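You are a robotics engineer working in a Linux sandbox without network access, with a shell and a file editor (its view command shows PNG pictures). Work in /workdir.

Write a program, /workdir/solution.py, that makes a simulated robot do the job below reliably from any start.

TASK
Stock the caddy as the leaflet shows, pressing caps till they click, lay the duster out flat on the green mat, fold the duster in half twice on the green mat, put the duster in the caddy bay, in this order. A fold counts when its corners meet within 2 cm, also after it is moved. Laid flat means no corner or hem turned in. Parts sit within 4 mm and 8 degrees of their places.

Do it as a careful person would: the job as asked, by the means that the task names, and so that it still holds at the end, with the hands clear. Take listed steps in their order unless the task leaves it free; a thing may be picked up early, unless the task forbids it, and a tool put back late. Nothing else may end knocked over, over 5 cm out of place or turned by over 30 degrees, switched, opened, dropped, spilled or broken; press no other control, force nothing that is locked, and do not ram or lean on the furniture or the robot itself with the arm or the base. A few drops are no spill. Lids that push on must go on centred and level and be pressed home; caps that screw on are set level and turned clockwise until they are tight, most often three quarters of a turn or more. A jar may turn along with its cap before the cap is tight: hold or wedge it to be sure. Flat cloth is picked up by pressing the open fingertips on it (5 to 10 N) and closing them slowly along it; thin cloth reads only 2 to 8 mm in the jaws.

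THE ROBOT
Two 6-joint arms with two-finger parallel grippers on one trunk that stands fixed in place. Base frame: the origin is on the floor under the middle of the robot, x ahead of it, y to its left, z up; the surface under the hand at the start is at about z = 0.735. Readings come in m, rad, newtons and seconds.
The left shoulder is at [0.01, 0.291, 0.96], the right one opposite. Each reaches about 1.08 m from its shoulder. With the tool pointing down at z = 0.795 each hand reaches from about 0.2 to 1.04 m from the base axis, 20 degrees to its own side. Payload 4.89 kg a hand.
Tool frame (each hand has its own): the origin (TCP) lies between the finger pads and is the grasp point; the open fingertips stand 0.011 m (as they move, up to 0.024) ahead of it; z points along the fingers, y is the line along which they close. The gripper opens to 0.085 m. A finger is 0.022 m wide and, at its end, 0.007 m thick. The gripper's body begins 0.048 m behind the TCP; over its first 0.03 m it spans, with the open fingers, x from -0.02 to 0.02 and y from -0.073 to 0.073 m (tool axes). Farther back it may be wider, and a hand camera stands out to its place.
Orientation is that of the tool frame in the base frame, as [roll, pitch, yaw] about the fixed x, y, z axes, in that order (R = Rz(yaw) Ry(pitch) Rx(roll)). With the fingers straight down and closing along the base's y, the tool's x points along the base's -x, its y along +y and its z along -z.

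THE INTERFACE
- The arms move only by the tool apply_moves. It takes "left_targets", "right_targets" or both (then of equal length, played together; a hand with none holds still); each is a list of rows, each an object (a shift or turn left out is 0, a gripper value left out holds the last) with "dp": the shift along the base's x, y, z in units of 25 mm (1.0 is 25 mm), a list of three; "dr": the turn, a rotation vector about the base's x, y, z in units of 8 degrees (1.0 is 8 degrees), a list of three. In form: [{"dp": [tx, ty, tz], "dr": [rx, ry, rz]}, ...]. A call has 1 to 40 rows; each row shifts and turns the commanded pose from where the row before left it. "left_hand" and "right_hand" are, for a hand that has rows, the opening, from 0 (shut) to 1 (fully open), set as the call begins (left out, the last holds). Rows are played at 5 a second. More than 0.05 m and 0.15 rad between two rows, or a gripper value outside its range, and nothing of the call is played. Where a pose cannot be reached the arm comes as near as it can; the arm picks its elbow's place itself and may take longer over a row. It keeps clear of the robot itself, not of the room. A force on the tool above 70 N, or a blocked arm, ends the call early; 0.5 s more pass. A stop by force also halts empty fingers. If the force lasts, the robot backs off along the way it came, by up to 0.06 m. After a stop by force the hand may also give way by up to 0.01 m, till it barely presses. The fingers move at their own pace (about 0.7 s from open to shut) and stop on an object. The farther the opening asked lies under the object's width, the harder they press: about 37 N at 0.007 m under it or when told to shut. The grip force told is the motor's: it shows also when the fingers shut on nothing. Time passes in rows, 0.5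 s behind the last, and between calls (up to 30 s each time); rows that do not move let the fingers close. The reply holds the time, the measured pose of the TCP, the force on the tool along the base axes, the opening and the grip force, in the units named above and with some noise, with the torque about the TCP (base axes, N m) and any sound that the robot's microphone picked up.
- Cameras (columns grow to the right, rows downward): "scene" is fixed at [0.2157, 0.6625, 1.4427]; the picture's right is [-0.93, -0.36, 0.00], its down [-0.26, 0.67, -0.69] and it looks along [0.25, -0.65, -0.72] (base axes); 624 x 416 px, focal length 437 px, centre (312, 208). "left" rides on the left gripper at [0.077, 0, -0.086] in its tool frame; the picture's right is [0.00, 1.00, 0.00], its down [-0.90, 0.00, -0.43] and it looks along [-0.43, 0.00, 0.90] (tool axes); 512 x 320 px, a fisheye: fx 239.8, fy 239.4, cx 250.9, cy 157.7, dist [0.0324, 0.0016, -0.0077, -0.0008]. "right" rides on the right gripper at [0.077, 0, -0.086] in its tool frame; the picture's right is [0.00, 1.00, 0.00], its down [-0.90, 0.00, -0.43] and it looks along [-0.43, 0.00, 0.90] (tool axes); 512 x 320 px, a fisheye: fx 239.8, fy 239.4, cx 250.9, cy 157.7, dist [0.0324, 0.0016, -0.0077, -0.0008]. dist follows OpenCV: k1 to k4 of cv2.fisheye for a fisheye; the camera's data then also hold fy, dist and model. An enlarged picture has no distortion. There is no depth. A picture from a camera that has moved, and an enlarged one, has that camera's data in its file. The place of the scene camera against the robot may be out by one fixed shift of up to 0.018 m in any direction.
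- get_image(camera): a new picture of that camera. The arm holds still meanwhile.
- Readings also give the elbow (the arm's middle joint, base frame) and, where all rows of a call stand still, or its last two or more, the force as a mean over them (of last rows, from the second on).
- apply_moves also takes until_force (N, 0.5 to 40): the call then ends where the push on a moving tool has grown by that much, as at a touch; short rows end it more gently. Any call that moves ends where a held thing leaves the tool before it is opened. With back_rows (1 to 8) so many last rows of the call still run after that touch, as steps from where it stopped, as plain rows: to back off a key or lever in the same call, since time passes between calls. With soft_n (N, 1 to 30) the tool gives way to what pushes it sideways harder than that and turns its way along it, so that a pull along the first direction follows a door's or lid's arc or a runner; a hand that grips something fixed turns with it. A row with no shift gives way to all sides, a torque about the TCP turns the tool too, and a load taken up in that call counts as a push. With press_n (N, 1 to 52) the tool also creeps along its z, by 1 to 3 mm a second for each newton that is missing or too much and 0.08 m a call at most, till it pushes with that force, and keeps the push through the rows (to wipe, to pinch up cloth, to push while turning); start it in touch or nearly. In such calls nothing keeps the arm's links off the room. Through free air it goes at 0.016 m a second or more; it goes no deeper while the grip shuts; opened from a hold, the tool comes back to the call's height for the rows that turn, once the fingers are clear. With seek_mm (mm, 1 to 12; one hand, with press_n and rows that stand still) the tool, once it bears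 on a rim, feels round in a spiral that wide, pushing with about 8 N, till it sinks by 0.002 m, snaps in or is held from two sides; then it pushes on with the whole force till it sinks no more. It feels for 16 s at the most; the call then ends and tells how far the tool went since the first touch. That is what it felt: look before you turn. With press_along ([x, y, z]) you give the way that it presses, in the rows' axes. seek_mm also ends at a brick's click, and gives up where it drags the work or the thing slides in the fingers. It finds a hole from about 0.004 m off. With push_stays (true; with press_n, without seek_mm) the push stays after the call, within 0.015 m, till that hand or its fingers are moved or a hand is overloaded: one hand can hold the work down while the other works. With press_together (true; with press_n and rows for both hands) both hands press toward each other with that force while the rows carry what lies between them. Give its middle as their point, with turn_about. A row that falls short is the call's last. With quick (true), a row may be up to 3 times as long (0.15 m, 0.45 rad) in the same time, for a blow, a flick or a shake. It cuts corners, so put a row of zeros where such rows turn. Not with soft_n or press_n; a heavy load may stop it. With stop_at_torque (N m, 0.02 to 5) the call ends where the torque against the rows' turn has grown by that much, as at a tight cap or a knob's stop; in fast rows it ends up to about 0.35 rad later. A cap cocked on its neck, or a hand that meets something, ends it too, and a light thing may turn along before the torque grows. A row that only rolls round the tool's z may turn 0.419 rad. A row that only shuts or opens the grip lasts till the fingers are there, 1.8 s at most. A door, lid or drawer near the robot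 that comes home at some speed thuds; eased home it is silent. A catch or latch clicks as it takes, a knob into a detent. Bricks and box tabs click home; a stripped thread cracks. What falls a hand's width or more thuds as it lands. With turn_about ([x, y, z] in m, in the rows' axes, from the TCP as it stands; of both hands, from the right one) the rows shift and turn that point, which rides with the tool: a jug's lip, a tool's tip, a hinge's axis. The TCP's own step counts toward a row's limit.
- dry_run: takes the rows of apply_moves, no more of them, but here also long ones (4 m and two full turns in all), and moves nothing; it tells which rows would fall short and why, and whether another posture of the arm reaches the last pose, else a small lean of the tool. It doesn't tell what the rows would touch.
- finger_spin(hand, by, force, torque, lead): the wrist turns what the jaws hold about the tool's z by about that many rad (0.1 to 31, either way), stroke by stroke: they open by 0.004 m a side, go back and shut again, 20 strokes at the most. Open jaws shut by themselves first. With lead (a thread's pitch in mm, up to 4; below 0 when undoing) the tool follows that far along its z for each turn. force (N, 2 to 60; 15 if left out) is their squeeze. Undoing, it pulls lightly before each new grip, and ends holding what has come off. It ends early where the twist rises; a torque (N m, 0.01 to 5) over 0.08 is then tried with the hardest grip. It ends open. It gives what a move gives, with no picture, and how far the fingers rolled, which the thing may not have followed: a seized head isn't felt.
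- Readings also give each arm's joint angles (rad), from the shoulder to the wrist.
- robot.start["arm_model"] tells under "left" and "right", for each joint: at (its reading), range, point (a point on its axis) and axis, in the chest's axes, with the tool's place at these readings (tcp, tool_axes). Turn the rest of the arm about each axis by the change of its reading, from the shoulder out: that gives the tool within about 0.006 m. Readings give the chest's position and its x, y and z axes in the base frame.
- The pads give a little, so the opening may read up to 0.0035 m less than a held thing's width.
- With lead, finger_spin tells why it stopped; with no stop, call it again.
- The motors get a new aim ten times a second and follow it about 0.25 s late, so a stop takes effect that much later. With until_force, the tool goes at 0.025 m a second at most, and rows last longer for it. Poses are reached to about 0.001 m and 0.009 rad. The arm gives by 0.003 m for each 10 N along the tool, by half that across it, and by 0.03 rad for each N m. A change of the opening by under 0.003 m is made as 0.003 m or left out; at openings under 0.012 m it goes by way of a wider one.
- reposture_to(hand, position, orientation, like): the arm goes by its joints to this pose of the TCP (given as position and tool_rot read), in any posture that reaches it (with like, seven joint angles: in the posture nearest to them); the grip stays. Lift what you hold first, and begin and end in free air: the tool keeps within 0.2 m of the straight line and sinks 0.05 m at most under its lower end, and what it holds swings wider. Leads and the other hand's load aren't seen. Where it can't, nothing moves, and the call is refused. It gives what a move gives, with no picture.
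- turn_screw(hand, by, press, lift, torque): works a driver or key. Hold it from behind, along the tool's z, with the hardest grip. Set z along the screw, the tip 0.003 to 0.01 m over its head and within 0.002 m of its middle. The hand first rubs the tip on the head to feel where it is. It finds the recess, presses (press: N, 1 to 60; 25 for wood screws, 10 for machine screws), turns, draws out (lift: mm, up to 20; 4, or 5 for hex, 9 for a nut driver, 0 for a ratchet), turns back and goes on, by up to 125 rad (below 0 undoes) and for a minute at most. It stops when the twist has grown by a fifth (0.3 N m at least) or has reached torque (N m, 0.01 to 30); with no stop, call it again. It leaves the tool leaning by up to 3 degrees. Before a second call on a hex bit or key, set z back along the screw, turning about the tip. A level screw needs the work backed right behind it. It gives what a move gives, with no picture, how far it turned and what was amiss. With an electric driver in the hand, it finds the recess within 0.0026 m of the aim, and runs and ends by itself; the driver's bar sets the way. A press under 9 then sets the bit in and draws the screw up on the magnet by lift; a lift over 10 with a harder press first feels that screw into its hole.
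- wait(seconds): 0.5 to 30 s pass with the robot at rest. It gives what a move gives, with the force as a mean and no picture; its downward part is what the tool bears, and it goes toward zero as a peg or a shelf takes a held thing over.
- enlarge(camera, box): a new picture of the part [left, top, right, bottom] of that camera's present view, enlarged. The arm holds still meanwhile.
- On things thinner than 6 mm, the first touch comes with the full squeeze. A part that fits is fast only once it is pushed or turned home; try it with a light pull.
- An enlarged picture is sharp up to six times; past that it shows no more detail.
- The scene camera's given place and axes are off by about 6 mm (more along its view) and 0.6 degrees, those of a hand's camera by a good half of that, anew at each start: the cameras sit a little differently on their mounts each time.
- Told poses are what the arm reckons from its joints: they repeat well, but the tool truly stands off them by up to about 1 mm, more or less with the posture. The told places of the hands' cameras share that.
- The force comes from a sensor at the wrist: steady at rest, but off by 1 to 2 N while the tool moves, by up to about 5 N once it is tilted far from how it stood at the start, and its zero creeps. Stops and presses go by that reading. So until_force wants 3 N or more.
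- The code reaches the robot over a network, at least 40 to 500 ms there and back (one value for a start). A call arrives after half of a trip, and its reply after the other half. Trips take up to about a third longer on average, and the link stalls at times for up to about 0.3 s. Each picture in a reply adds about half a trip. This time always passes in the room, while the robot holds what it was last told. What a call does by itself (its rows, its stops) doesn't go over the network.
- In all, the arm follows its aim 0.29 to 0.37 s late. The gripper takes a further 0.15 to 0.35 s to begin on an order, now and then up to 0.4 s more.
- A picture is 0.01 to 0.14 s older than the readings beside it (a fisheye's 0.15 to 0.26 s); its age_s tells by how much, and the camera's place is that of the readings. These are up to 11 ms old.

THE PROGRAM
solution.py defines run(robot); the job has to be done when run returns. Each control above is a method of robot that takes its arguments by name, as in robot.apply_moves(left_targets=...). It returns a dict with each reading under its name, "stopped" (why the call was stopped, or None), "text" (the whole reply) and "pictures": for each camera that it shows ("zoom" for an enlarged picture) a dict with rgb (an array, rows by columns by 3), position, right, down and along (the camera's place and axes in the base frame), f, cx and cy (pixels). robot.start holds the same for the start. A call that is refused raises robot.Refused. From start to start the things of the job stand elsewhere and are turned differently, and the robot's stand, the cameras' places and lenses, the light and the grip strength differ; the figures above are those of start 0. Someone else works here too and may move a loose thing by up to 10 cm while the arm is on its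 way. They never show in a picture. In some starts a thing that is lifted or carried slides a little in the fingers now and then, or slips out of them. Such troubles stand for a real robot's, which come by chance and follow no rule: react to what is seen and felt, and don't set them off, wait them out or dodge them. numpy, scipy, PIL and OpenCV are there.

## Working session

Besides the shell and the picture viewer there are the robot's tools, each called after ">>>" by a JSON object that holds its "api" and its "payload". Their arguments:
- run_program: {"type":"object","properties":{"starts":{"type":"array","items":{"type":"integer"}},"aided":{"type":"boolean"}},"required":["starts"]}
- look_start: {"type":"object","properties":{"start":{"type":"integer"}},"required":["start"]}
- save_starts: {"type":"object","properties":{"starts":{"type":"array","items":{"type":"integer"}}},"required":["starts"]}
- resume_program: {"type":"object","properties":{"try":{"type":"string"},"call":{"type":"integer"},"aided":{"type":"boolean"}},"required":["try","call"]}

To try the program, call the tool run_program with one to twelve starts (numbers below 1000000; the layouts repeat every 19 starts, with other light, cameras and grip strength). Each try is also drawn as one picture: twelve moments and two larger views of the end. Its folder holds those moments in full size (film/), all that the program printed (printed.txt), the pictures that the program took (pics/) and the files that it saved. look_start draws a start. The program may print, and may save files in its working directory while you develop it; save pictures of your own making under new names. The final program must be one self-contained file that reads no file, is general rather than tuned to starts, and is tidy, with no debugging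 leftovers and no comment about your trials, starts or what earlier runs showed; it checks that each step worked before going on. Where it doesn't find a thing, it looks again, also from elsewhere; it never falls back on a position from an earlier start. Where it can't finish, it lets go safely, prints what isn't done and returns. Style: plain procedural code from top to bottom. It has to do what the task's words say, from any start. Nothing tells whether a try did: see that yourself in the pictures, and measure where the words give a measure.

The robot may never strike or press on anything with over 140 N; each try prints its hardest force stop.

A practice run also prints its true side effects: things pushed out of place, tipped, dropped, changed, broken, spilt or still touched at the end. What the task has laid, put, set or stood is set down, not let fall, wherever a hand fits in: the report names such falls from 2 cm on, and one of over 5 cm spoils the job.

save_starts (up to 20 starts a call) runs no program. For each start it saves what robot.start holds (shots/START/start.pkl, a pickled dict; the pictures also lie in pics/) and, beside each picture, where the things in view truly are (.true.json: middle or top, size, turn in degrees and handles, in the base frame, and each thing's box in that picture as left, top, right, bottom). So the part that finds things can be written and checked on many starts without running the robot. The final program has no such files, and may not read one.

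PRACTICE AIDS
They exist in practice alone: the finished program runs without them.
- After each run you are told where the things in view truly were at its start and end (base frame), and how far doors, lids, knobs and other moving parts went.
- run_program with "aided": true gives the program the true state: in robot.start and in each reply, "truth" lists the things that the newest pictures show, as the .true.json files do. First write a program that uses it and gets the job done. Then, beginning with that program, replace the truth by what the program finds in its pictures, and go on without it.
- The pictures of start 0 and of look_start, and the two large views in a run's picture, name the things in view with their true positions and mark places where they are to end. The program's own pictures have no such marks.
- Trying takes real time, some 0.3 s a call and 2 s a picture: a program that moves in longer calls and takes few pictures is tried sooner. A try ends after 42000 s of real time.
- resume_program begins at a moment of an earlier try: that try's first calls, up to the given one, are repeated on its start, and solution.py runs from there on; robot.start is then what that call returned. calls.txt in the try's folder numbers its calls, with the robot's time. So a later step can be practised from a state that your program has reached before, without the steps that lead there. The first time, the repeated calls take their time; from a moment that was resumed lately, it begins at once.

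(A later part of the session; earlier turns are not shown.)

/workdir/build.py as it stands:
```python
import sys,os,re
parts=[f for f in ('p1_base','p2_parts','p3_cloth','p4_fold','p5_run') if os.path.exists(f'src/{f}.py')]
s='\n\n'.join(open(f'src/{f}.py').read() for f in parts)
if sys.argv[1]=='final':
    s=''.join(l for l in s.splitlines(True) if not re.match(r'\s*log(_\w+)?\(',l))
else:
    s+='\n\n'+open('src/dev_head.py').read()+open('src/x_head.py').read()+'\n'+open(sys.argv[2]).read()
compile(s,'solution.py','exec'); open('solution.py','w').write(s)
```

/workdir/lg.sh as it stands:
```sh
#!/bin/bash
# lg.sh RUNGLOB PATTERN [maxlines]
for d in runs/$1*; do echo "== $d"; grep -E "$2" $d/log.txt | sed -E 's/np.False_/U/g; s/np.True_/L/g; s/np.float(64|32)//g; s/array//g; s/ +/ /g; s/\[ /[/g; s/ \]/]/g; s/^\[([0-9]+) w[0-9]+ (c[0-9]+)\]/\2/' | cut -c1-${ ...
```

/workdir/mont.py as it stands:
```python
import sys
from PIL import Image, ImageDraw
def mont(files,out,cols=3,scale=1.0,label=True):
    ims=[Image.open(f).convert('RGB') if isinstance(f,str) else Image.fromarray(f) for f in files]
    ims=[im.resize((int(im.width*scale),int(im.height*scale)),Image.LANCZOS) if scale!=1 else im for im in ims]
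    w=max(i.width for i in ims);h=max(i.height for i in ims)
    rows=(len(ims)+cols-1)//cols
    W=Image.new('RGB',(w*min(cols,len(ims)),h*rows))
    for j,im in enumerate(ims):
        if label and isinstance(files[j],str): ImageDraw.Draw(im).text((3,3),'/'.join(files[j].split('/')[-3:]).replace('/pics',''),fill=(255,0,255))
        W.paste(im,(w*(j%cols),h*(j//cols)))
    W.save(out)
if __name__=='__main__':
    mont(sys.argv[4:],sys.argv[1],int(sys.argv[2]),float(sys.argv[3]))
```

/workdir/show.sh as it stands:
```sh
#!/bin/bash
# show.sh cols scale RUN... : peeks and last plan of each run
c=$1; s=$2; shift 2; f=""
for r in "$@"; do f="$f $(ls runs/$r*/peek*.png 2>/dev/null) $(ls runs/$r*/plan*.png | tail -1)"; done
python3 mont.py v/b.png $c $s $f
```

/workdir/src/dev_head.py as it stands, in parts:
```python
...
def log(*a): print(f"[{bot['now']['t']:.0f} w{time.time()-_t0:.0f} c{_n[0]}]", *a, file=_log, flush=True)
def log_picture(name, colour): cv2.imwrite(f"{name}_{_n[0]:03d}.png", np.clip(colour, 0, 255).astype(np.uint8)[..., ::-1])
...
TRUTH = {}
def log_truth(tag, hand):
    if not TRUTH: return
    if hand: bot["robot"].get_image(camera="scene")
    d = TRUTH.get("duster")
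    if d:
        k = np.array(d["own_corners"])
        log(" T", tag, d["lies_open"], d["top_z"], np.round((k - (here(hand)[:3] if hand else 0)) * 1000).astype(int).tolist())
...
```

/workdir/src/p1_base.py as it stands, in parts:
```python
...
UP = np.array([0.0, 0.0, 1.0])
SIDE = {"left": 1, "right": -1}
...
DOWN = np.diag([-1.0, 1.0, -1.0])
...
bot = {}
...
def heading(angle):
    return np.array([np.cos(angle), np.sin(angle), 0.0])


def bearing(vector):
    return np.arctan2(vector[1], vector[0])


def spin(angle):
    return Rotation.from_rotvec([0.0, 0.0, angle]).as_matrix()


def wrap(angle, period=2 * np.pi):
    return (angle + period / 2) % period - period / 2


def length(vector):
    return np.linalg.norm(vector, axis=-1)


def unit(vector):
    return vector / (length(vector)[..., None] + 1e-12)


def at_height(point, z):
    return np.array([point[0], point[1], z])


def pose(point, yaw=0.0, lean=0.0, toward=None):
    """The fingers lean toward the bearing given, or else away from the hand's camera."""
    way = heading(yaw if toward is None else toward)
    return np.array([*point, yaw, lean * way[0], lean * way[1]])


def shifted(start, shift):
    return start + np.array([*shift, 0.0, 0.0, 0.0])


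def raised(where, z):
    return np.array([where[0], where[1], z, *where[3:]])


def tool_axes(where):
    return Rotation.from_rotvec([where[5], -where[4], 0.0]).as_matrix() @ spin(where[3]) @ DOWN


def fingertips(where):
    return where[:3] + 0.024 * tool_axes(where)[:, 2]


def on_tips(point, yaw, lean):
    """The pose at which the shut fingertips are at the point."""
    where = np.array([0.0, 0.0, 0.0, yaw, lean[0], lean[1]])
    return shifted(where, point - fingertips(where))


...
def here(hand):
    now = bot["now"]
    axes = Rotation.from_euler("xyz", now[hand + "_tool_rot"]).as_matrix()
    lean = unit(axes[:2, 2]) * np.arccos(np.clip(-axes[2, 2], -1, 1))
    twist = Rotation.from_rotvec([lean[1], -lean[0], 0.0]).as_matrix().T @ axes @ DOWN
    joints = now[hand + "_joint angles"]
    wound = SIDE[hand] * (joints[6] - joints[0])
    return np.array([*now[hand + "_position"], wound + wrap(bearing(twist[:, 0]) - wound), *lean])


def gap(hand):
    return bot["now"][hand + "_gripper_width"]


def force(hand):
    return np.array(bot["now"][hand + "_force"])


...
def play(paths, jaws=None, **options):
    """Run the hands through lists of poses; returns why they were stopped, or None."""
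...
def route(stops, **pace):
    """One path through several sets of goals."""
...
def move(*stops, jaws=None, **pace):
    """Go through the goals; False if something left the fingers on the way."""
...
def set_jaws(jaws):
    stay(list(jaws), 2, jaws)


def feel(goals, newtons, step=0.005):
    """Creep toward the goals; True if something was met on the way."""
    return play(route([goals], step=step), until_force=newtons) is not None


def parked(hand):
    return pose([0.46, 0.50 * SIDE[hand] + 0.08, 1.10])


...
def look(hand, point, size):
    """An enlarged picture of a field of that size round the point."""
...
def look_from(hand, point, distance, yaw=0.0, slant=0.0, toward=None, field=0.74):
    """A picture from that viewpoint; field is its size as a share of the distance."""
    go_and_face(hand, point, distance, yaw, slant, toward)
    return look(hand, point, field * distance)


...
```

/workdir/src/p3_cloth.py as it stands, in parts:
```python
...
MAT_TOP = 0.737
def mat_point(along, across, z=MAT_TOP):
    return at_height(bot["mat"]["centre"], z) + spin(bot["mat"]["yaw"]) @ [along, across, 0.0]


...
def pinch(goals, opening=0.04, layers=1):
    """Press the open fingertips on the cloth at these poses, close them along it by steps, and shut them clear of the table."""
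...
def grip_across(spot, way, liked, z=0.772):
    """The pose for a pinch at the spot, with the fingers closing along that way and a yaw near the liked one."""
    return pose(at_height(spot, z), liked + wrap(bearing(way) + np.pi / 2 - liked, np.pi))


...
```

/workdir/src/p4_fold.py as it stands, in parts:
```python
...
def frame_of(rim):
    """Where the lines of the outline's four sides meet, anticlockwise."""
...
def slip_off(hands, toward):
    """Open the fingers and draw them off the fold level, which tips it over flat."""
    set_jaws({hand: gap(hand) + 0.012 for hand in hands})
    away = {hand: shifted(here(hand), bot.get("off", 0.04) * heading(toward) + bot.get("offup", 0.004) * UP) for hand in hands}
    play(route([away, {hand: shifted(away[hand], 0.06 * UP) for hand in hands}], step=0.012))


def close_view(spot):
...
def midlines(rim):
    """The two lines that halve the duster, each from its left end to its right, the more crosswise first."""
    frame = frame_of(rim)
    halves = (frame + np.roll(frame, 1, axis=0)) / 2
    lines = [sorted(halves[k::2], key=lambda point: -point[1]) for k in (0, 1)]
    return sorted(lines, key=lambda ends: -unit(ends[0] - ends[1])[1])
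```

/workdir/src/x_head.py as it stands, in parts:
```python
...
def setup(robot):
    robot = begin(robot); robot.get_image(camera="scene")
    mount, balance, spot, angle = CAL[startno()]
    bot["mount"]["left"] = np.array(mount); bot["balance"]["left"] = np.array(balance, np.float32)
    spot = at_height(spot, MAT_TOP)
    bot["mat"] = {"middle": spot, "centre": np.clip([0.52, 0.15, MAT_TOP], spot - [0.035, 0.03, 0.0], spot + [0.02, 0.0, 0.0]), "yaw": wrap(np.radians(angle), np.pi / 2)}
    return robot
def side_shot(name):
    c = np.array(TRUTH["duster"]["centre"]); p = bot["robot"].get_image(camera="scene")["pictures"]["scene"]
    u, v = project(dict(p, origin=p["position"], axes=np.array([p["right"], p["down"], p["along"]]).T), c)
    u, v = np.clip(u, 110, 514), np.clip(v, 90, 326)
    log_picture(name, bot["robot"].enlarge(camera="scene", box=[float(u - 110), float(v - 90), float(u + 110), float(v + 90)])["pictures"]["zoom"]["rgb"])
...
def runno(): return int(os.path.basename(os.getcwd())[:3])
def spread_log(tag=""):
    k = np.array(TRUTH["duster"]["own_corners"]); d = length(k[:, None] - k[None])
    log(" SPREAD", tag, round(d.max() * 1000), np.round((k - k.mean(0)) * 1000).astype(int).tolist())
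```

View /workdir/v/b.png

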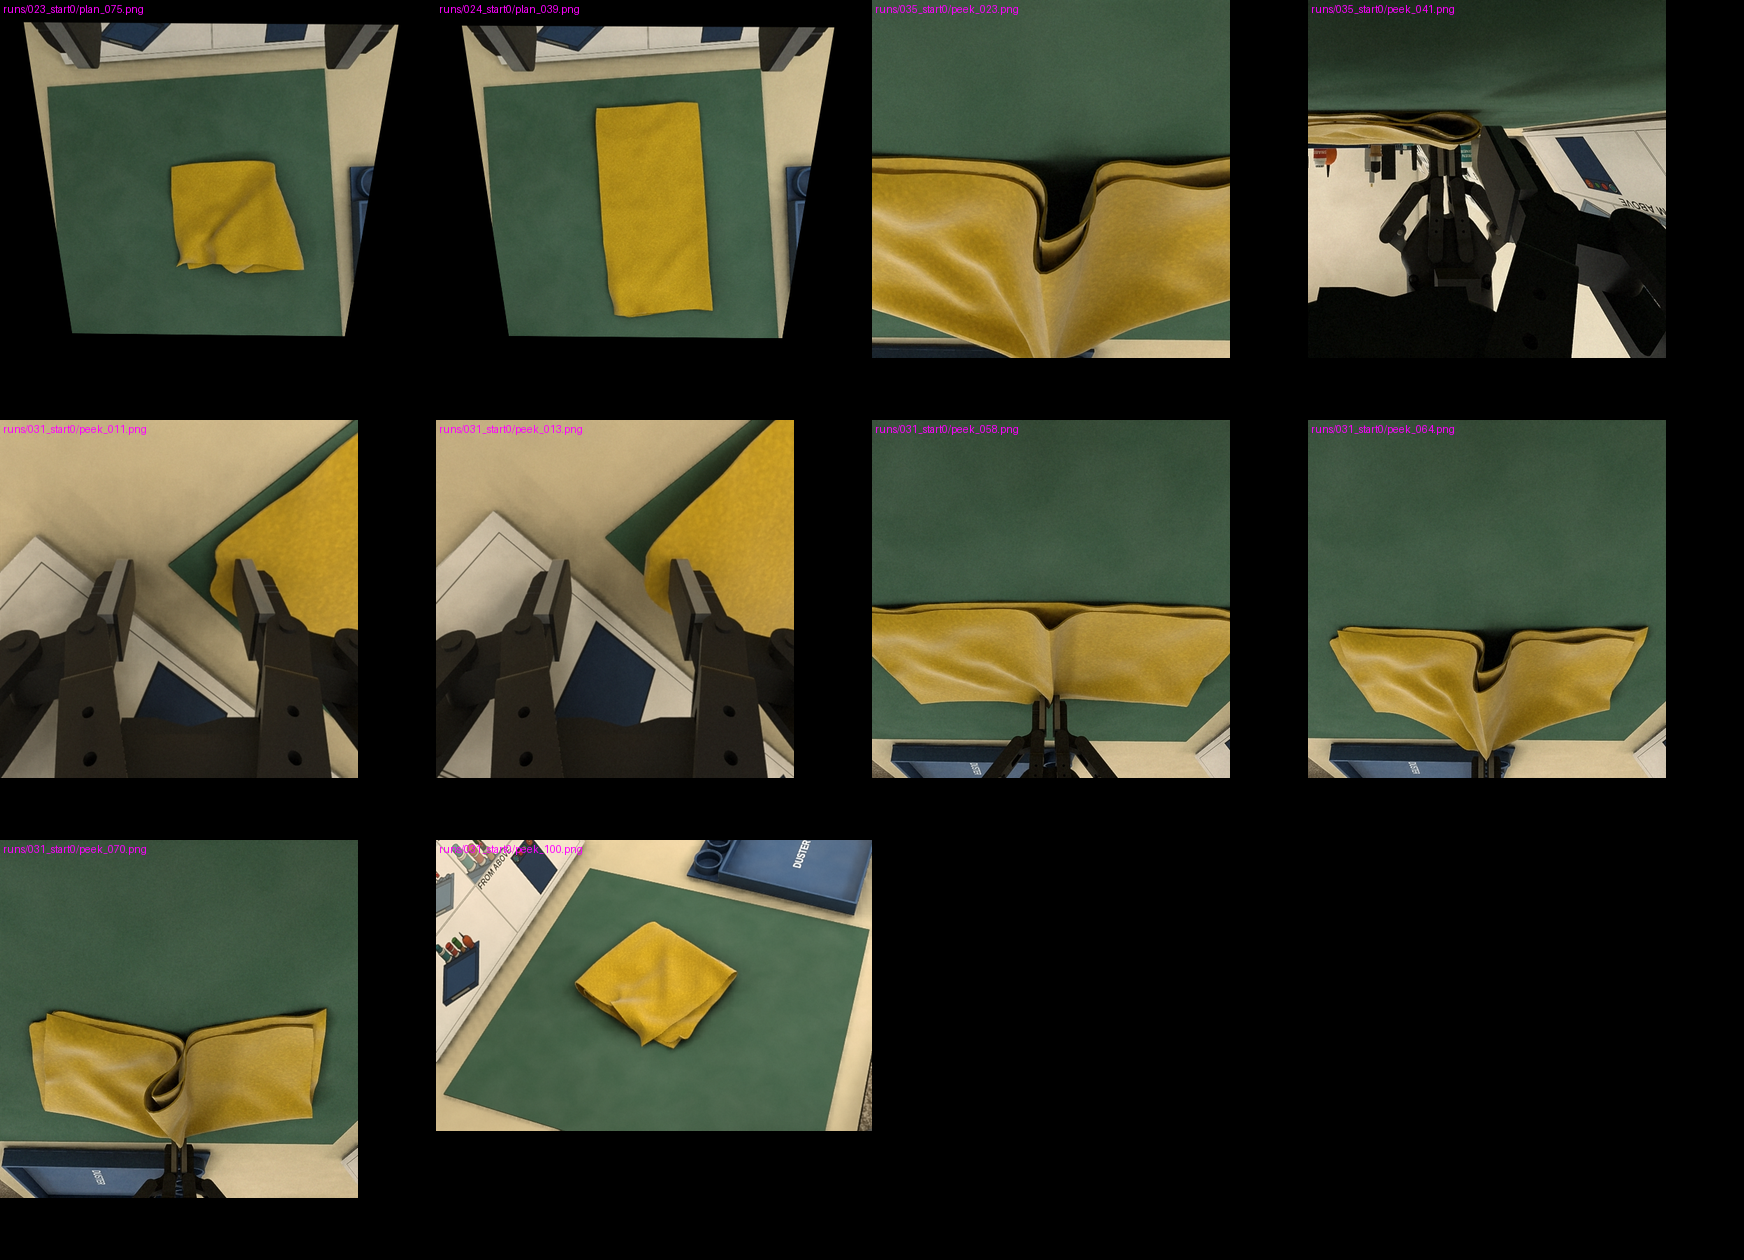

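```bash
cd /workdir; python3 - <<'E'
s=open('src/p1_base.py').read()
s=s.replace('''def fingertips(where):''','''def pose_from(point, axes, near):
    """The pose with these tool axes, its yaw counted so as to lie near the one given."""
    lean = unit(axes[:2, 2]) * np.arccos(np.clip(-axes[2, 2], -1, 1))
    twist = Rotation.from_rotvec([lean[1], -lean[0], 0.0]).as_matrix().T @ axes @ DOWN
    return np.array([*point, near + wrap(bearing(twist[:, 0]) - near), *lean])


def carried(where, point, goal, turn):
    """The pose at which a point that rides with the tool is at the goal, after a turn by that rotation vector."""
    turning = Rotation.from_rotvec(turn).as_matrix()
    return pose_from(goal + turning @ (where[:3] - point), turning @ tool_axes(where), where[3] + turn[2])


def fingertips(where):''')
a=s.index('    lean = unit(axes[:2, 2]) * np.arccos(np.clip(-axes[2, 2], -1, 1))\n    twist = Rotation.from_rotvec([lean[1], -lean[0], 0.0]).as_matrix().T @ axes @ DOWN\n    joints')
b=s.index('def gap(hand)')
s=s[:a]+'''    joints = now[hand + "_joint angles"]
    return pose_from(now[hand + "_position"], axes, SIDE[hand] * (joints[6] - joints[0]))


'''+s[b:]
open('src/p1_base.py','w').write(s)
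E
cat > src/m_tent.py <<'E'
def run(robot):
    robot = setup(robot); V = runno() - 38
    try:
        rim = close_view(mat_point(0, 0.03)); yaw = bot["mat"]["yaw"]
        m, n = midlines(rim)[0]; inw = at_height(unit(n - m), 0); facing = bearing(m - n) - np.pi / 2; fw = heading(facing)
        lift, pre, phi = ((0.05, 0.0, 0.7), (0.04, 0.004, 0.45))[V]
        move({"left": parked("left")})
        pinch({"right": pose(at_height(n, 0.78) - 0.009 * inw, facing + np.pi / 2)}, 0.04, 2)
        move({"right": shifted(here("right"), lift * UP + 0.03 * inw)}, step=0.01); log_truth("up", "right")
        c = at_height(m, MAT_TOP) + 0.031 * inw
        def pk(z, size=0.12): log_picture("peek", look("left", fingertips(here("left")) + z * UP, size)["rgb"][::-1, ::-1])
        def hook(into, up, opening, along=0.0): return {"left": on_tips(c + into * inw + up * UP + (along - opening / 2 - 0.0035) * fw, facing - np.pi / 2, 0.95 * inw)}
        move(hook(-0.04, 0.13, 0.04), hook(-0.03, 0.016, 0.04), jaws={"left": 0.04}, step=0.03); pk(0.0)
        move(hook(0.013, 0.016, 0.04), hook(0.013, 0.016 + pre, 0.04), step=0.006)
        for w in (0.028, 0.016, 0.0):
            play(route([hook(0.013, 0.016 + pre, w, -0.003)]), {"left": w})
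        set_jaws({"left": 0.0}); pk(0.0); log("gaps", gap("left"), gap("right")); log_truth("clamped", "right")
        grips = {h: here(h) for h in SIDE}; apex = {"left": c - 0.006 * fw + 0.048 * UP, "right": fingertips(grips["right"]) + 0.014 * UP}
        def ridge(x, z, turn=0.0): return {h: carried(grips[h], apex[h], at_height(apex[h], MAT_TOP + z) + x * fw, -turn * inw) for h in SIDE}
        move(ridge(0, 0.165), ridge(-0.13, 0.165), step=0.012); log_truth("lifted", "right"); pk(-0.04, 0.25)
        move(ridge(-0.12, 0.145), ridge(-0.06, 0.108, 0.3 * phi), ridge(0.04, 0.009 + 0.04 * np.cos(phi), phi), step=0.012); log_truth("laid", "right"); pk(0.0, 0.2)
        l = here("left"); across = tool_axes(l)[:, 1]; across = across * -np.sign(across @ fw)
        play({"left": [shifted(l, 0.007 * across)] * 2, "right": [shifted(here("right"), 0.012 * fw - 0.016 * UP)] * 2}, {"left": 0.02})
        move({"left": shifted(here("left"), -0.035 * inw + 0.005 * fw)}, step=0.006); pk(0.0, 0.2); log_truth("unhooked", "right")
        slip_off(["right"], facing)
        close_view(mat_point(0, 0)); spread_log()
    except Exception:
        log(traceback.format_exc()[-600:])
E
python3 build.py dev src/m_tent.py
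```

```text
(no output)
```

>>> {"api": "resume_program", "payload": {"try": "032_start0", "call": 215, "aided": true}}

```text
start 0: the program ran to its end; ended at 435 s after 43 calls; force stops 0; side effects: none; picture: runs/038_start0/film.png
truly, at the start (base frame, m): cleaning caddy middle [0.417, -0.156, 0.748], turned -88.0 degrees; cleaner bottle middle [0.706, -0.31, 0.779], turned -120.0 degrees; swab tube middle [0.391, -0.35, 0.77], turned -94.0 degrees; dusting brush middle [0.513, -0.306, 0.775], turned -5.0 degrees; air blower middle [0.398, -0.481, 0.787], turned 50.0 degrees; bottle cap middle [0.591, -0.359, 0.747], turned 0.0 degrees; tube cap middle [0.521, -0.357, 0.745], turned -156.0 degrees; brush cap middle [0.323, -0.324, 0.749], turned 140.0 degrees; duster middle [0.694, -0.178, 0.755], its own corners [[0.612, -0.231, 0.739], [0.607, -0.146, 0.741], [0.744, -0.201, 0.755], [0.746, -0.27, 0.736]], 21% lying open; green mat top [0.458, 0.171, 0.737], turned -86.0 degrees; caddy bay top [0.393, -0.156, 0.741], turned -88.0 degrees; radio housing middle [0.563, -0.574, 0.795], turned -86.0 degrees; short antenna middle [0.628, -0.499, 0.784], turned 94.0 degrees; channel knob middle [0.46, -0.531, 0.745], turned 94.0 degrees; antenna holder middle [0.628, -0.499, 0.747], turned -86.0 degrees; volume knob middle [0.435, -0.612, 0.743], turned 94.0 degrees
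truly, at the end (base frame, m): cleaning caddy middle [0.417, -0.156, 0.748], turned -88.0 degrees; cleaner bottle middle [0.706, -0.31, 0.779], turned -120.0 degrees; swab tube middle [0.391, -0.35, 0.77], turned -94.0 degrees; dusting brush middle [0.513, -0.306, 0.775], turned -5.0 degrees; air blower middle [0.398, -0.481, 0.787], turned 50.0 degrees; bottle cap middle [0.591, -0.359, 0.747], turned 0.0 degrees; tube cap middle [0.521, -0.357, 0.745], turned -156.0 degrees; brush cap middle [0.323, -0.324, 0.749], turned 140.0 degrees; duster middle [0.454, 0.132, 0.745], its own corners [[0.374, 0.186, 0.749], [0.401, 0.193, 0.739], [0.383, 0.193, 0.742], [0.374, 0.18, 0.748]], 26% lying open; green mat top [0.458, 0.171, 0.737], turned -86.0 degrees; caddy bay top [0.393, -0.156, 0.741], turned -88.0 degrees; leaflet middle [0.796, 0.153, 0.868], turned -86.0 degrees; radio housing middle [0.563, -0.574, 0.795], turned -86.0 degrees; short antenna middle [0.628, -0.499, 0.784], turned 94.0 degrees; channel knob middle [0.46, -0.531, 0.745], turned 94.0 degrees; antenna holder middle [0.628, -0.499, 0.747], turned -86.0 degrees
truly, parts that move: spares carton right top flap turns from 90 (shut) to 0 (open) degrees: -0 at the start, -0 to -0 on the way, -0 at the end; spares carton back top flap turns from 90 (shut) to 0 (open) degrees: 0 at the start, 0 to 0 on the way, 0 at the end; spares carton right wall turns from 90 (shut) to 0 (open) degrees: 2 at the start, 2 to 2 on the way, 2 at the end
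```

>>> {"api": "resume_program", "payload": {"try": "032_start0", "call": 215, "aided": true}}

```text
start 0: the program ran to its end; ended at 433 s after 43 calls; force stops 0; side effects: none; picture: runs/039_start0/film.png
truly, at the start (base frame, m): cleaning caddy middle [0.417, -0.156, 0.748], turned -88.0 degrees; cleaner bottle middle [0.706, -0.31, 0.779], turned -120.0 degrees; swab tube middle [0.391, -0.35, 0.77], turned -94.0 degrees; dusting brush middle [0.513, -0.306, 0.775], turned -5.0 degrees; air blower middle [0.398, -0.481, 0.787], turned 50.0 degrees; bottle cap middle [0.591, -0.359, 0.747], turned 0.0 degrees; tube cap middle [0.521, -0.357, 0.745], turned -156.0 degrees; brush cap middle [0.323, -0.324, 0.749], turned 140.0 degrees; duster middle [0.694, -0.178, 0.755], its own corners [[0.612, -0.231, 0.739], [0.607, -0.146, 0.741], [0.744, -0.201, 0.755], [0.746, -0.27, 0.736]], 21% lying open; green mat top [0.458, 0.171, 0.737], turned -86.0 degrees; caddy bay top [0.393, -0.156, 0.741], turned -88.0 degrees; radio housing middle [0.563, -0.574, 0.795], turned -86.0 degrees; short antenna middle [0.628, -0.499, 0.784], turned 94.0 degrees; channel knob middle [0.46, -0.531, 0.745], turned 94.0 degrees; antenna holder middle [0.628, -0.499, 0.747], turned -86.0 degrees; volume knob middle [0.435, -0.612, 0.743], turned 94.0 degrees
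truly, at the end (base frame, m): cleaning caddy middle [0.417, -0.156, 0.748], turned -88.0 degrees; cleaner bottle middle [0.706, -0.31, 0.779], turned -120.0 degrees; swab tube middle [0.391, -0.35, 0.77], turned -94.0 degrees; dusting brush middle [0.513, -0.306, 0.775], turned -5.0 degrees; air blower middle [0.398, -0.481, 0.787], turned 50.0 degrees; bottle cap middle [0.591, -0.359, 0.747], turned 0.0 degrees; tube cap middle [0.521, -0.357, 0.745], turned -156.0 degrees; brush cap middle [0.323, -0.324, 0.749], turned 140.0 degrees; duster middle [0.456, 0.135, 0.748], its own corners [[0.385, 0.203, 0.744], [0.38, 0.171, 0.738], [0.396, 0.196, 0.749], [0.373, 0.182, 0.757]], 26% lying open; green mat top [0.458, 0.171, 0.737], turned -86.0 degrees; caddy bay top [0.393, -0.156, 0.741], turned -88.0 degrees; leaflet middle [0.796, 0.153, 0.868], turned -86.0 degrees; radio housing middle [0.563, -0.574, 0.795], turned -86.0 degrees; short antenna middle [0.628, -0.499, 0.784], turned 94.0 degrees; channel knob middle [0.46, -0.531, 0.745], turned 94.0 degrees; antenna holder middle [0.628, -0.499, 0.747], turned -86.0 degrees
truly, parts that move: spares carton right top flap turns from 90 (shut) to 0 (open) degrees: -0 at the start, -0 to -0 on the way, -0 at the end; spares carton right wall turns from 90 (shut) to 0 (open) degrees: 2 at the start, 2 to 2 on the way, 2 at the end; spares carton back top flap turns from 90 (shut) to 0 (open) degrees: 0 at the start, 0 to 0 on the way, 0 at the end
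```

```bash
cd /workdir; for r in 038 039; do W=130 ./lg.sh $r 'T [^v]|pinched|gaps|SPREAD|TXT|STOP|rror'; done; ./show.sh 6 0.55 038 039
```

```text
== runs/038_start0
c17 pinched ['right'] [0.0063] [(0.7668)]
c19 T up 0.41 0.803 [[-123, 129, -73], [98, 143, -70], [105, 152, -77], [-119, 117, -70]]
c27 gaps 0.0024 0.0021
c28 T clamped 0.41 0.803 [[-119, 129, -73], [96, 143, -70], [104, 152, -77], [-116, 117, -71]]
c30 T lifted 0.11 0.903 [[-32, 130, -152], [30, 133, -145], [25, 143, -155], [-35, 120, -155]]
c33 T laid 0.24 0.779 [[-160, 113, -41], [-127, 109, -46], [-148, 115, -44], [-159, 106, -42]]
c38 T unhooked 0.25 0.767 [[-169, 104, -20], [-141, 111, -29], [-160, 111, -27], [-169, 98, -21]]
c43 SPREAD 31 [[-9, -2, 5], [18, 5, -5], [0, 5, -2], [-9, -8, 4]]
== runs/039_start0
c17 pinched ['right'] [0.0063] [(0.7666)]
c19 T up 0.43 0.794 [[-127, 132, -62], [101, 147, -60], [108, 156, -67], [-122, 121, -61]]
c27 gaps 0.0021 0.0021
c28 T clamped 0.42 0.793 [[-122, 132, -62], [100, 146, -60], [107, 154, -67], [-117, 120, -60]]
c30 T lifted 0.12 0.9 [[-18, 133, -146], [22, 113, -166], [-2, 140, -160], [-27, 120, -157]]
c33 T laid 0.24 0.781 [[-143, 129, -46], [-150, 94, -53], [-133, 122, -42], [-158, 109, -34]]
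c38 T unhooked 0.26 0.768 [[-156, 120, -29], [-161, 89, -37], [-145, 114, -26], [-168, 98, -17]]
c43 SPREAD 33 [[2, 15, -3], [-4, -17, -9], [13, 8, 2], [-11, -6, 10]]
```

View /workdir/v/b.png

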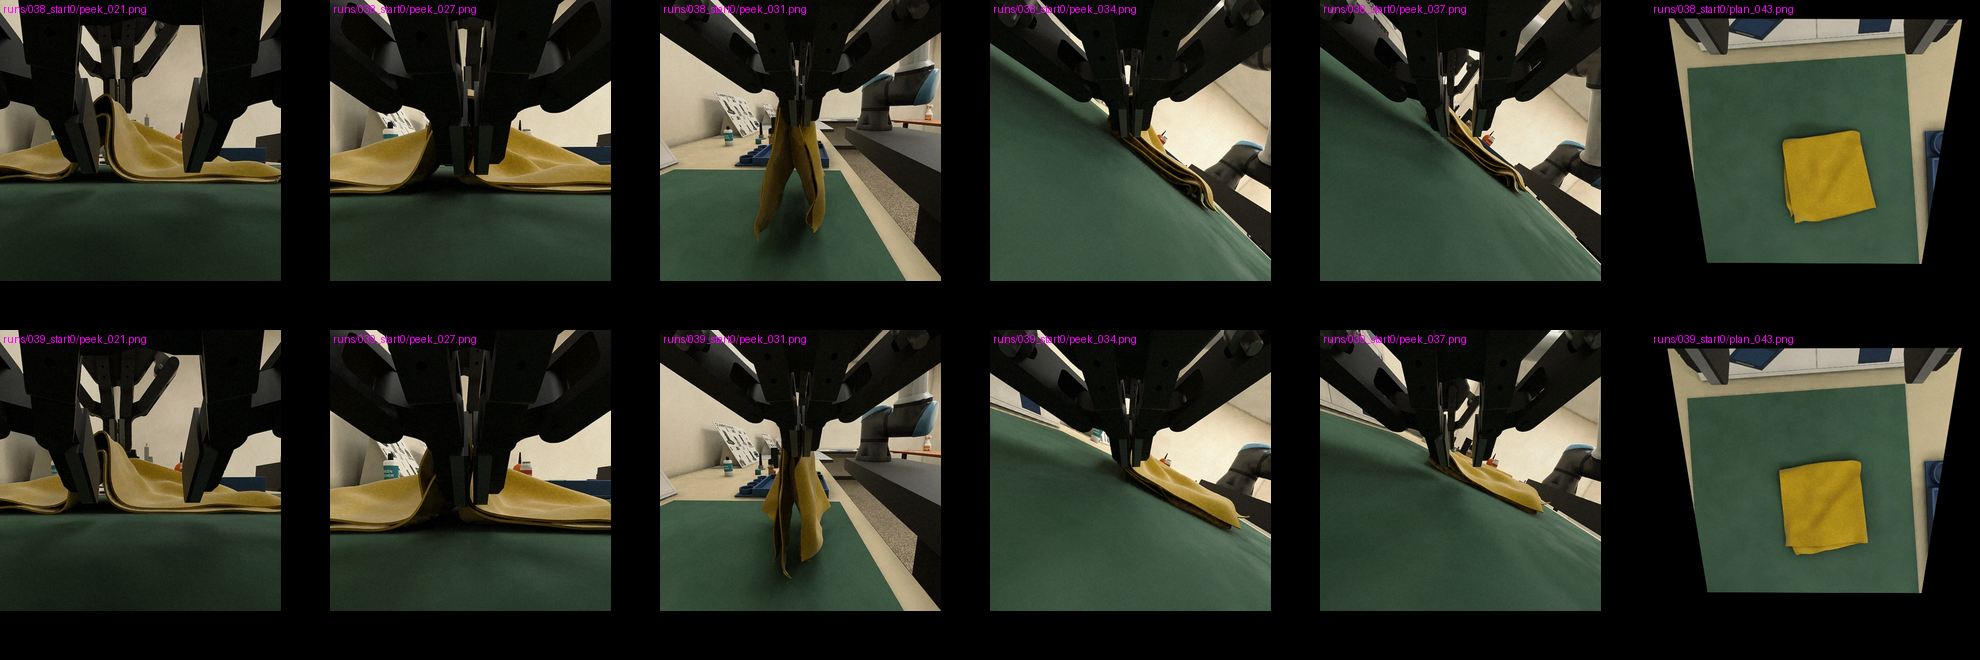

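```bash
cd /workdir; grep 'T view' runs/038_start0/log.txt | tail -1; grep frame runs/038_start0/log.txt | tail -1; tail -1 runs/038_start0/calls.txt
cat > src/m_move.py <<'E'
def packet(spot):
    rim = close_view(spot); spread_log(); frame = frame_of(rim)
    k = np.array(TRUTH["duster"]["own_corners"]).mean(0)[:2]; i = int(np.argmin(length(frame - k)))
    return rim, [at_height(frame[(i + j) % 4], MAT_TOP) for j in range(4)]
def pk(hand, size=0.12): log_picture("peek", look(hand, fingertips(here(hand)), size)["rgb"][::-1, ::-1])
def run(robot):
    robot = setup(robot); V = runno() - 40
    try:
        rim, (K, N1, N, M) = packet(mat_point(0, 0))
        if V == 0:
            for goal in (None, np.array([0.393 - 0.07, -0.156 - 0.075, MAT_TOP])):
                fw, inw = unit(N - N1), unit(N - M)
                move({"left": parked("left")})
                pinch({"right": grip_across(N - 0.005 * fw - 0.010 * inw, fw, 1.3, 0.785)}, 0.034, 1); pk("right")
                g = here("right"); P = fingertips(g); d = unit(N - K)
                if goal is None:
                    move(*({"right": shifted(g, s * d + z * UP)} for s, z in ((0.0, 0.03), (0.07, 0.04), (0.085, 0.002))), step=0.01); log_truth("dragged", "right")
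                    slip_off(["right"], bearing(fw))
                    rim, (K, N1, N, M) = packet(mat_point(0.05, -0.05))
                else:
                    stops = [{"right": shifted(g, 0.04 * UP)}]; tail = K.copy(); turn = 0.0; last = d
                    for s in np.arange(1, 31) / 30:
                        p = N + s * (goal - N); way = unit(p - tail); tail = p - 0.14 * way; turn += wrap(bearing(way) - bearing(last)); last = way
                        stops.append({"right": carried(g, P, p + (P - N) + UP * min(0.055, 0.02 + 0.3 * (1 - s)), turn * UP)})
                    move(*stops, step=0.014); log_truth("dragged", "right"); side_shot("peek")
                    set_jaws({"right": 0.02}); move({"right": shifted(here("right"), 0.08 * UP + 0.01 * way)}, step=0.015)
                    packet(goal + [0.07, 0.07, 0])
        else:
            for rep in range(2):
                fw, inw = unit(N - N1), unit(N - M)
                move({"left": parked("left")})
                a = grip_across(K + 0.02 * inw - 0.025 * fw, fw, 1.3, 0.775)
                move({"right": raised(a, 0.88)}, {"right": a}, jaws={"right": 0.0})
                feel({"right": raised(a, 0.752)}, 3); a = shifted(here("right"), 0.0015 * UP)
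                move({"right": a}, {"right": shifted(a, 0.036 * fw)}, step=0.004); pk("right"); log_truth("pushed", None)
                move({"right": a}, {"right": raised(a, 0.80)}, step=0.01)
                rim, (K, N1, N, M) = packet(mat_point(0, 0))
    except Exception:
        log(traceback.format_exc()[-600:])
E
python3 build.py dev src/m_move.py
```

```text
[434 w460 c43]  T view 0.26 0.764 [[374, 186, 749], [401, 193, 739], [383, 193, 742], [374, 180, 748]]
[434 w460 c43] frame [0.158 0.163 0.147 0.14 ]
258 434.6 s enlarge
```

>>> {"api": "resume_program", "payload": {"try": "038_start0", "call": 258, "aided": true}}

```text
start 0: the program ran to its end; ended at 509 s after 46 calls; force stops 0; side effects: none; picture: runs/040_start0/film.png
truly, at the start (base frame, m): cleaning caddy middle [0.417, -0.156, 0.748], turned -88.0 degrees; cleaner bottle middle [0.706, -0.31, 0.779], turned -120.0 degrees; swab tube middle [0.391, -0.35, 0.77], turned -94.0 degrees; dusting brush middle [0.513, -0.306, 0.775], turned -5.0 degrees; air blower middle [0.398, -0.481, 0.787], turned 50.0 degrees; bottle cap middle [0.591, -0.359, 0.747], turned 0.0 degrees; tube cap middle [0.521, -0.357, 0.745], turned -156.0 degrees; brush cap middle [0.323, -0.324, 0.749], turned 140.0 degrees; duster middle [0.694, -0.178, 0.755], its own corners [[0.612, -0.231, 0.739], [0.607, -0.146, 0.741], [0.744, -0.201, 0.755], [0.746, -0.27, 0.736]], 21% lying open; green mat top [0.458, 0.171, 0.737], turned -86.0 degrees; caddy bay top [0.393, -0.156, 0.741], turned -88.0 degrees; radio housing middle [0.563, -0.574, 0.795], turned -86.0 degrees; short antenna middle [0.628, -0.499, 0.784], turned 94.0 degrees; channel knob middle [0.46, -0.531, 0.745], turned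 94.0 degrees; antenna holder middle [0.628, -0.499, 0.747], turned -86.0 degrees; volume knob middle [0.435, -0.612, 0.743], turned 94.0 degrees
truly, at the end (base frame, m): cleaning caddy middle [0.417, -0.156, 0.748], turned -88.0 degrees; cleaner bottle middle [0.706, -0.31, 0.779], turned -120.0 degrees; swab tube middle [0.391, -0.35, 0.77], turned -94.0 degrees; dusting brush middle [0.513, -0.306, 0.775], turned -5.0 degrees; air blower middle [0.398, -0.481, 0.787], turned 50.0 degrees; bottle cap middle [0.591, -0.359, 0.747], turned 0.0 degrees; tube cap middle [0.521, -0.357, 0.745], turned -156.0 degrees; brush cap middle [0.323, -0.324, 0.749], turned 140.0 degrees; duster middle [0.373, -0.149, 0.746], its own corners [[0.424, -0.081, 0.751], [0.445, -0.076, 0.742], [0.441, -0.067, 0.749], [0.414, -0.071, 0.756]], 28% lying open; green mat top [0.458, 0.171, 0.737], turned -86.0 degrees; caddy bay top [0.393, -0.156, 0.741], turned -88.0 degrees; radio housing middle [0.563, -0.574, 0.795], turned -86.0 degrees; short antenna middle [0.628, -0.499, 0.784], turned 94.0 degrees; channel knob middle [0.46, -0.531, 0.745], turned 94.0 degrees; antenna holder middle [0.628, -0.499, 0.747], turned -86.0 degrees; volume knob middle [0.435, -0.612, 0.743], turned 94.0 degrees
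truly, parts that move: spares carton right top flap turns from 90 (shut) to 0 (open) degrees: -0 at the start, -0 to -0 on the way, -0 at the end; spares carton back top flap turns from 90 (shut) to 0 (open) degrees: 0 at the start, 0 to 0 on the way, 0 at the end; spares carton right wall turns from 90 (shut) to 0 (open) degrees: 2 at the start, 2 to 2 on the way, 2 at the end
```

>>> {"api": "resume_program", "payload": {"try": "038_start0", "call": 258, "aided": true}}

```text
start 0: the program ran to its end; ended at 478 s after 24 calls; force stops 0; side effects: none; picture: runs/041_start0/film.png
truly, at the start (base frame, m): cleaning caddy middle [0.417, -0.156, 0.748], turned -88.0 degrees; cleaner bottle middle [0.706, -0.31, 0.779], turned -120.0 degrees; swab tube middle [0.391, -0.35, 0.77], turned -94.0 degrees; dusting brush middle [0.513, -0.306, 0.775], turned -5.0 degrees; air blower middle [0.398, -0.481, 0.787], turned 50.0 degrees; bottle cap middle [0.591, -0.359, 0.747], turned 0.0 degrees; tube cap middle [0.521, -0.357, 0.745], turned -156.0 degrees; brush cap middle [0.323, -0.324, 0.749], turned 140.0 degrees; duster middle [0.694, -0.178, 0.755], its own corners [[0.612, -0.231, 0.739], [0.607, -0.146, 0.741], [0.744, -0.201, 0.755], [0.746, -0.27, 0.736]], 21% lying open; green mat top [0.458, 0.171, 0.737], turned -86.0 degrees; caddy bay top [0.393, -0.156, 0.741], turned -88.0 degrees; radio housing middle [0.563, -0.574, 0.795], turned -86.0 degrees; short antenna middle [0.628, -0.499, 0.784], turned 94.0 degrees; channel knob middle [0.46, -0.531, 0.745], turned 94.0 degrees; antenna holder middle [0.628, -0.499, 0.747], turned -86.0 degrees; volume knob middle [0.435, -0.612, 0.743], turned 94.0 degrees
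truly, at the end (base frame, m): cleaning caddy middle [0.417, -0.156, 0.748], turned -88.0 degrees; cleaner bottle middle [0.706, -0.31, 0.779], turned -120.0 degrees; swab tube middle [0.391, -0.35, 0.77], turned -94.0 degrees; dusting brush middle [0.513, -0.306, 0.775], turned -5.0 degrees; air blower middle [0.398, -0.481, 0.787], turned 50.0 degrees; bottle cap middle [0.591, -0.359, 0.747], turned 0.0 degrees; tube cap middle [0.521, -0.357, 0.745], turned -156.0 degrees; brush cap middle [0.323, -0.324, 0.749], turned 140.0 degrees; duster middle [0.455, 0.132, 0.745], its own corners [[0.379, 0.189, 0.749], [0.404, 0.194, 0.74], [0.388, 0.197, 0.739], [0.378, 0.181, 0.748]], 25% lying open; green mat top [0.458, 0.171, 0.737], turned -86.0 degrees; caddy bay top [0.393, -0.156, 0.741], turned -88.0 degrees; leaflet middle [0.796, 0.153, 0.868], turned -86.0 degrees; radio housing middle [0.563, -0.574, 0.795], turned -86.0 degrees; short antenna middle [0.628, -0.499, 0.784], turned 94.0 degrees; channel knob middle [0.46, -0.531, 0.745], turned 94.0 degrees; antenna holder middle [0.628, -0.499, 0.747], turned -86.0 degrees
truly, parts that move: spares carton right top flap turns from 90 (shut) to 0 (open) degrees: -0 at the start, -0 to -0 on the way, -0 at the end; spares carton right wall turns from 90 (shut) to 0 (open) degrees: 2 at the start, 2 to 2 on the way, 2 at the end; spares carton back top flap turns from 90 (shut) to 0 (open) degrees: 0 at the start, 0 to 0 on the way, 0 at the end; spares carton back wall turns from 90 (shut) to 0 (open) degrees: 178 at the start, 178 to 178 on the way, 178 at the end
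```

```bash
cd /workdir; for r in 040 041; do W=130 ./lg.sh $r 'T |pinched|gaps|SPREAD|TXT|STOP|rror'; done; ./show.sh 4 0.7 040 041
```

```text
== runs/040_start0
c6 T view 0.26 0.764 [[374, 186, 749], [401, 193, 739], [383, 193, 742], [374, 180, 748]]
c6 SPREAD 31 [[-9, -2, 5], [18, 5, -5], [0, 5, -2], [-9, -8, 4]]
c17 pinched ['right'] [0.0] [(0.7659)]
c20 T dragged 0.26 0.761 [[-227, 151, -18], [-205, 160, -30], [-225, 164, -23], [-231, 144, -17]]
c25 T view 0.26 0.761 [[378, 183, 750], [400, 192, 738], [380, 196, 745], [374, 176, 751]]
c25 SPREAD 33 [[-5, -4, 4], [17, 5, -8], [-3, 9, -1], [-9, -11, 5]]
c36 pinched ['right'] [0.0015] [(0.7666)]
c39 T dragged 0.27 0.774 [[106, 143, -35], [128, 147, -44], [124, 156, -37], [97, 152, -30]]
c46 T view 0.28 0.767 [[424, -81, 751], [445, -76, 742], [441, -67, 749], [414, -71, 756]]
c46 SPREAD 34 [[-7, -7, 1], [14, -2, -8], [10, 7, -1], [-17, 3, 6]]
== runs/041_start0
c6 T view 0.26 0.764 [[374, 186, 749], [401, 193, 739], [383, 193, 742], [374, 180, 748]]
c6 SPREAD 31 [[-9, -2, 5], [18, 5, -5], [0, 5, -2], [-9, -8, 4]]
c11 T pushed 0.25 0.765 [[388, 189, 745], [403, 194, 738], [394, 200, 738], [386, 185, 743]]
c15 T view 0.26 0.763 [[378, 188, 750], [402, 194, 740], [386, 197, 740], [377, 181, 749]]
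c15 SPREAD 30 [[-8, -2, 5], [16, 4, -5], [0, 7, -5], [-9, -9, 4]]
c20 T pushed 0.25 0.768 [[393, 190, 745], [405, 194, 738], [399, 200, 738], [392, 183, 745]]
c24 T view 0.25 0.762 [[379, 189, 749], [404, 194, 740], [388, 197, 739], [378, 181, 748]]
c24 SPREAD 30 [[-8, -1, 5], [17, 4, -4], [1, 7, -5], [-9, -9, 4]]
```

View /workdir/v/b.png

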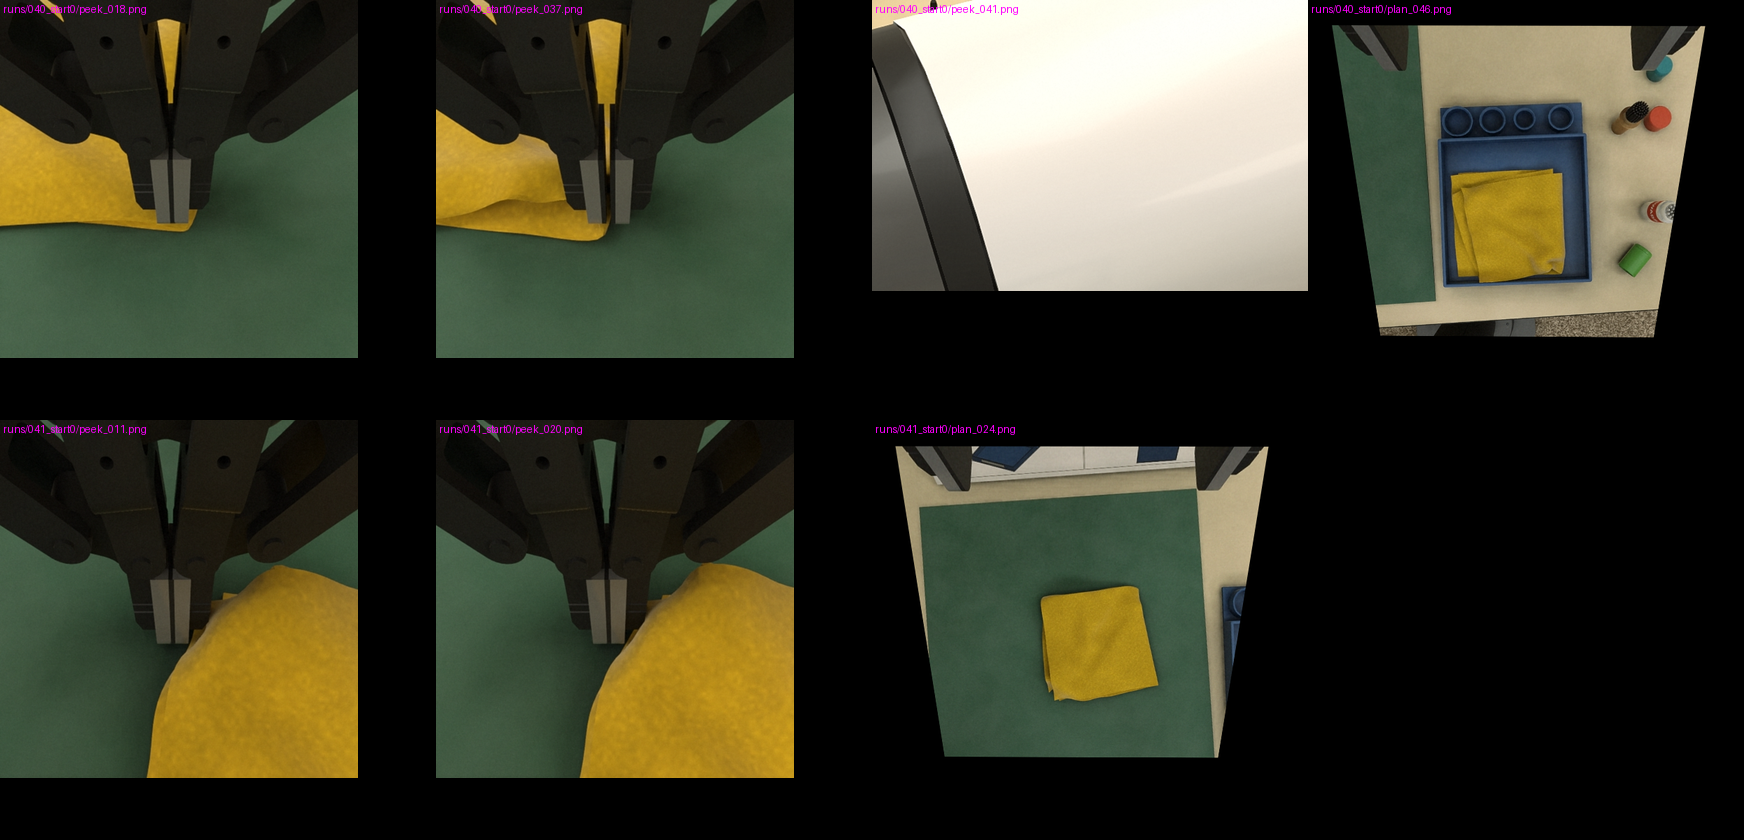

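```bash
cd /workdir
cat > src/m_tent.py <<'E'
def run(robot):
    robot = setup(robot); V = runno() - 42
    try:
        rim = close_view(mat_point(0, 0.03)); yaw = bot["mat"]["yaw"]
        m, n = midlines(rim)[0]; inw = at_height(unit(n - m), 0); facing = bearing(m - n) - np.pi / 2; fw = heading(facing)
        def T(tag):
            robot.get_image(camera="scene"); k = np.array(TRUTH["duster"]["own_corners"]) - here("right")[:3]
            log(" T", tag, np.round(k @ spin(facing) * 1000).astype(int).tolist())
        move({"left": parked("left")})
        pinch({"right": pose(at_height(n, 0.78) - 0.009 * inw, facing + np.pi / 2)}, 0.04, 2)
        move({"right": shifted(here("right"), 0.05 * UP + 0.03 * inw)}, step=0.01); T("up")
        c = at_height(m, MAT_TOP) + 0.031 * inw
        def pk(z, size=0.12): log_picture("peek", look("left", fingertips(here("left")) + z * UP, size)["rgb"][::-1, ::-1])
        if V == 0:
            def hook(into, up, opening, along=0.0): return {"left": on_tips(c + into * inw + up * UP + (along - opening / 2 - 0.0035) * fw, facing - np.pi / 2, 0.95 * inw)}
            move(hook(-0.04, 0.13, 0.04), hook(-0.03, 0.016, 0.04), jaws={"left": 0.04}, step=0.03)
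            move(hook(0.013, 0.016, 0.04), step=0.006)
            for w in (0.028, 0.016, 0.0):
                play(route([hook(0.013, 0.016, w, -0.003)]), {"left": w})
            set_jaws({"left": 0.0}); log("gaps", gap("left"), gap("right")); T("clamped")
            grips = {h: here(h) for h in SIDE}; apex = {"left": c - 0.006 * fw + 0.013 * inw + 0.042 * UP, "right": fingertips(grips["right"]) + 0.014 * UP}
            def ridge(x, z, share=0.0):
                turns = {"left": (Rotation.from_rotvec(-share * np.pi / 2 * inw) * Rotation.from_rotvec(share * 0.8 * UP)).as_rotvec(), "right": -0.6 * share * inw}
                return {h: carried(grips[h], apex[h], at_height(apex[h], MAT_TOP + z) + x * fw, turns[h]) for h in SIDE}
            move(ridge(0, 0.165), ridge(-0.14, 0.165), step=0.012); T("lifted"); pk(-0.04, 0.25)
            move(ridge(-0.13, 0.145), ridge(-0.07, 0.108, 0.25), ridge(-0.03, 0.075, 0.6), ridge(0.01, 0.04, 1.0), step=0.012)
            feel(ridge(0.025, 0.019, 1.0), 6); T("laid"); pk(0.0, 0.2); log(force("left"))
            l = here("left"); across = tool_axes(l)[:, 1]; across = across * np.sign(across[2])
            play({"left": [shifted(l, 0.009 * across)] * 3}, {"left": 0.02})
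            move({"left": shifted(here("left"), -0.035 * inw)}, step=0.006); pk(0.0, 0.2); T("unhooked")
            slip_off(["right"], facing)
        else:
            l = pose(c + 0.016 * inw + 0.024 * UP, facing - np.pi / 2)
            move({"left": raised(l, 0.88)}, {"left": shifted(l, 0.026 * UP)}, jaws={"left": 0.06})
            for w, h in ((0.034, 0.026), (0.024, 0.023), (0.015, 0.019), (0.0, 0.017)):
                play({"left": [shifted(l, h * UP)]}, {"left": w})
            set_jaws({"left": 0.0}); log("gaps", gap("left"), gap("right")); T("clamped"); pk(0.0)
            grips = {h: here(h) for h in SIDE}; apex = {"left": fingertips(grips["left"]) + 0.034 * UP, "right": fingertips(grips["right"]) + 0.014 * UP}
            def ridge(x, z, turn=0.0): return {h: carried(grips[h], apex[h], at_height(apex[h], MAT_TOP + z) + x * fw, -turn * inw) for h in SIDE}
            move(ridge(0, 0.175), ridge(-0.14, 0.175), step=0.012); T("lifted")
            move(ridge(-0.13, 0.15), ridge(-0.07, 0.108, 0.2), ridge(0.02, 0.034, 0.7), step=0.012); T("laid"); pk(0.0, 0.2)
            move({"right": shifted(here("right"), -0.01 * UP + 0.003 * fw)})
            slip_off(list(SIDE), facing)
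        close_view(mat_point(0, 0)); spread_log()
        k = np.array(TRUTH["duster"]["own_corners"]).mean(0)
        v = look_from("left", k + 0.07 * fw, 0.25, facing - np.pi / 2, 1.1, field=0.8); log_picture("peek", v["rgb"][::-1, ::-1])
    except Exception:
        log(traceback.format_exc()[-600:])
E
python3 - <<'E'
s=open('src/x_head.py').read()
s=s.replace('log(" SPREAD", tag, round(d.max() * 1000),','log(" SPREAD", tag, round(d.max() * 1000), [round(d[i, (i + 1) % 4] * 1000) for i in range(4)],')
open('src/x_head.py','w').write(s)
E
python3 build.py dev src/m_tent.py
```

```text
(no output)
```

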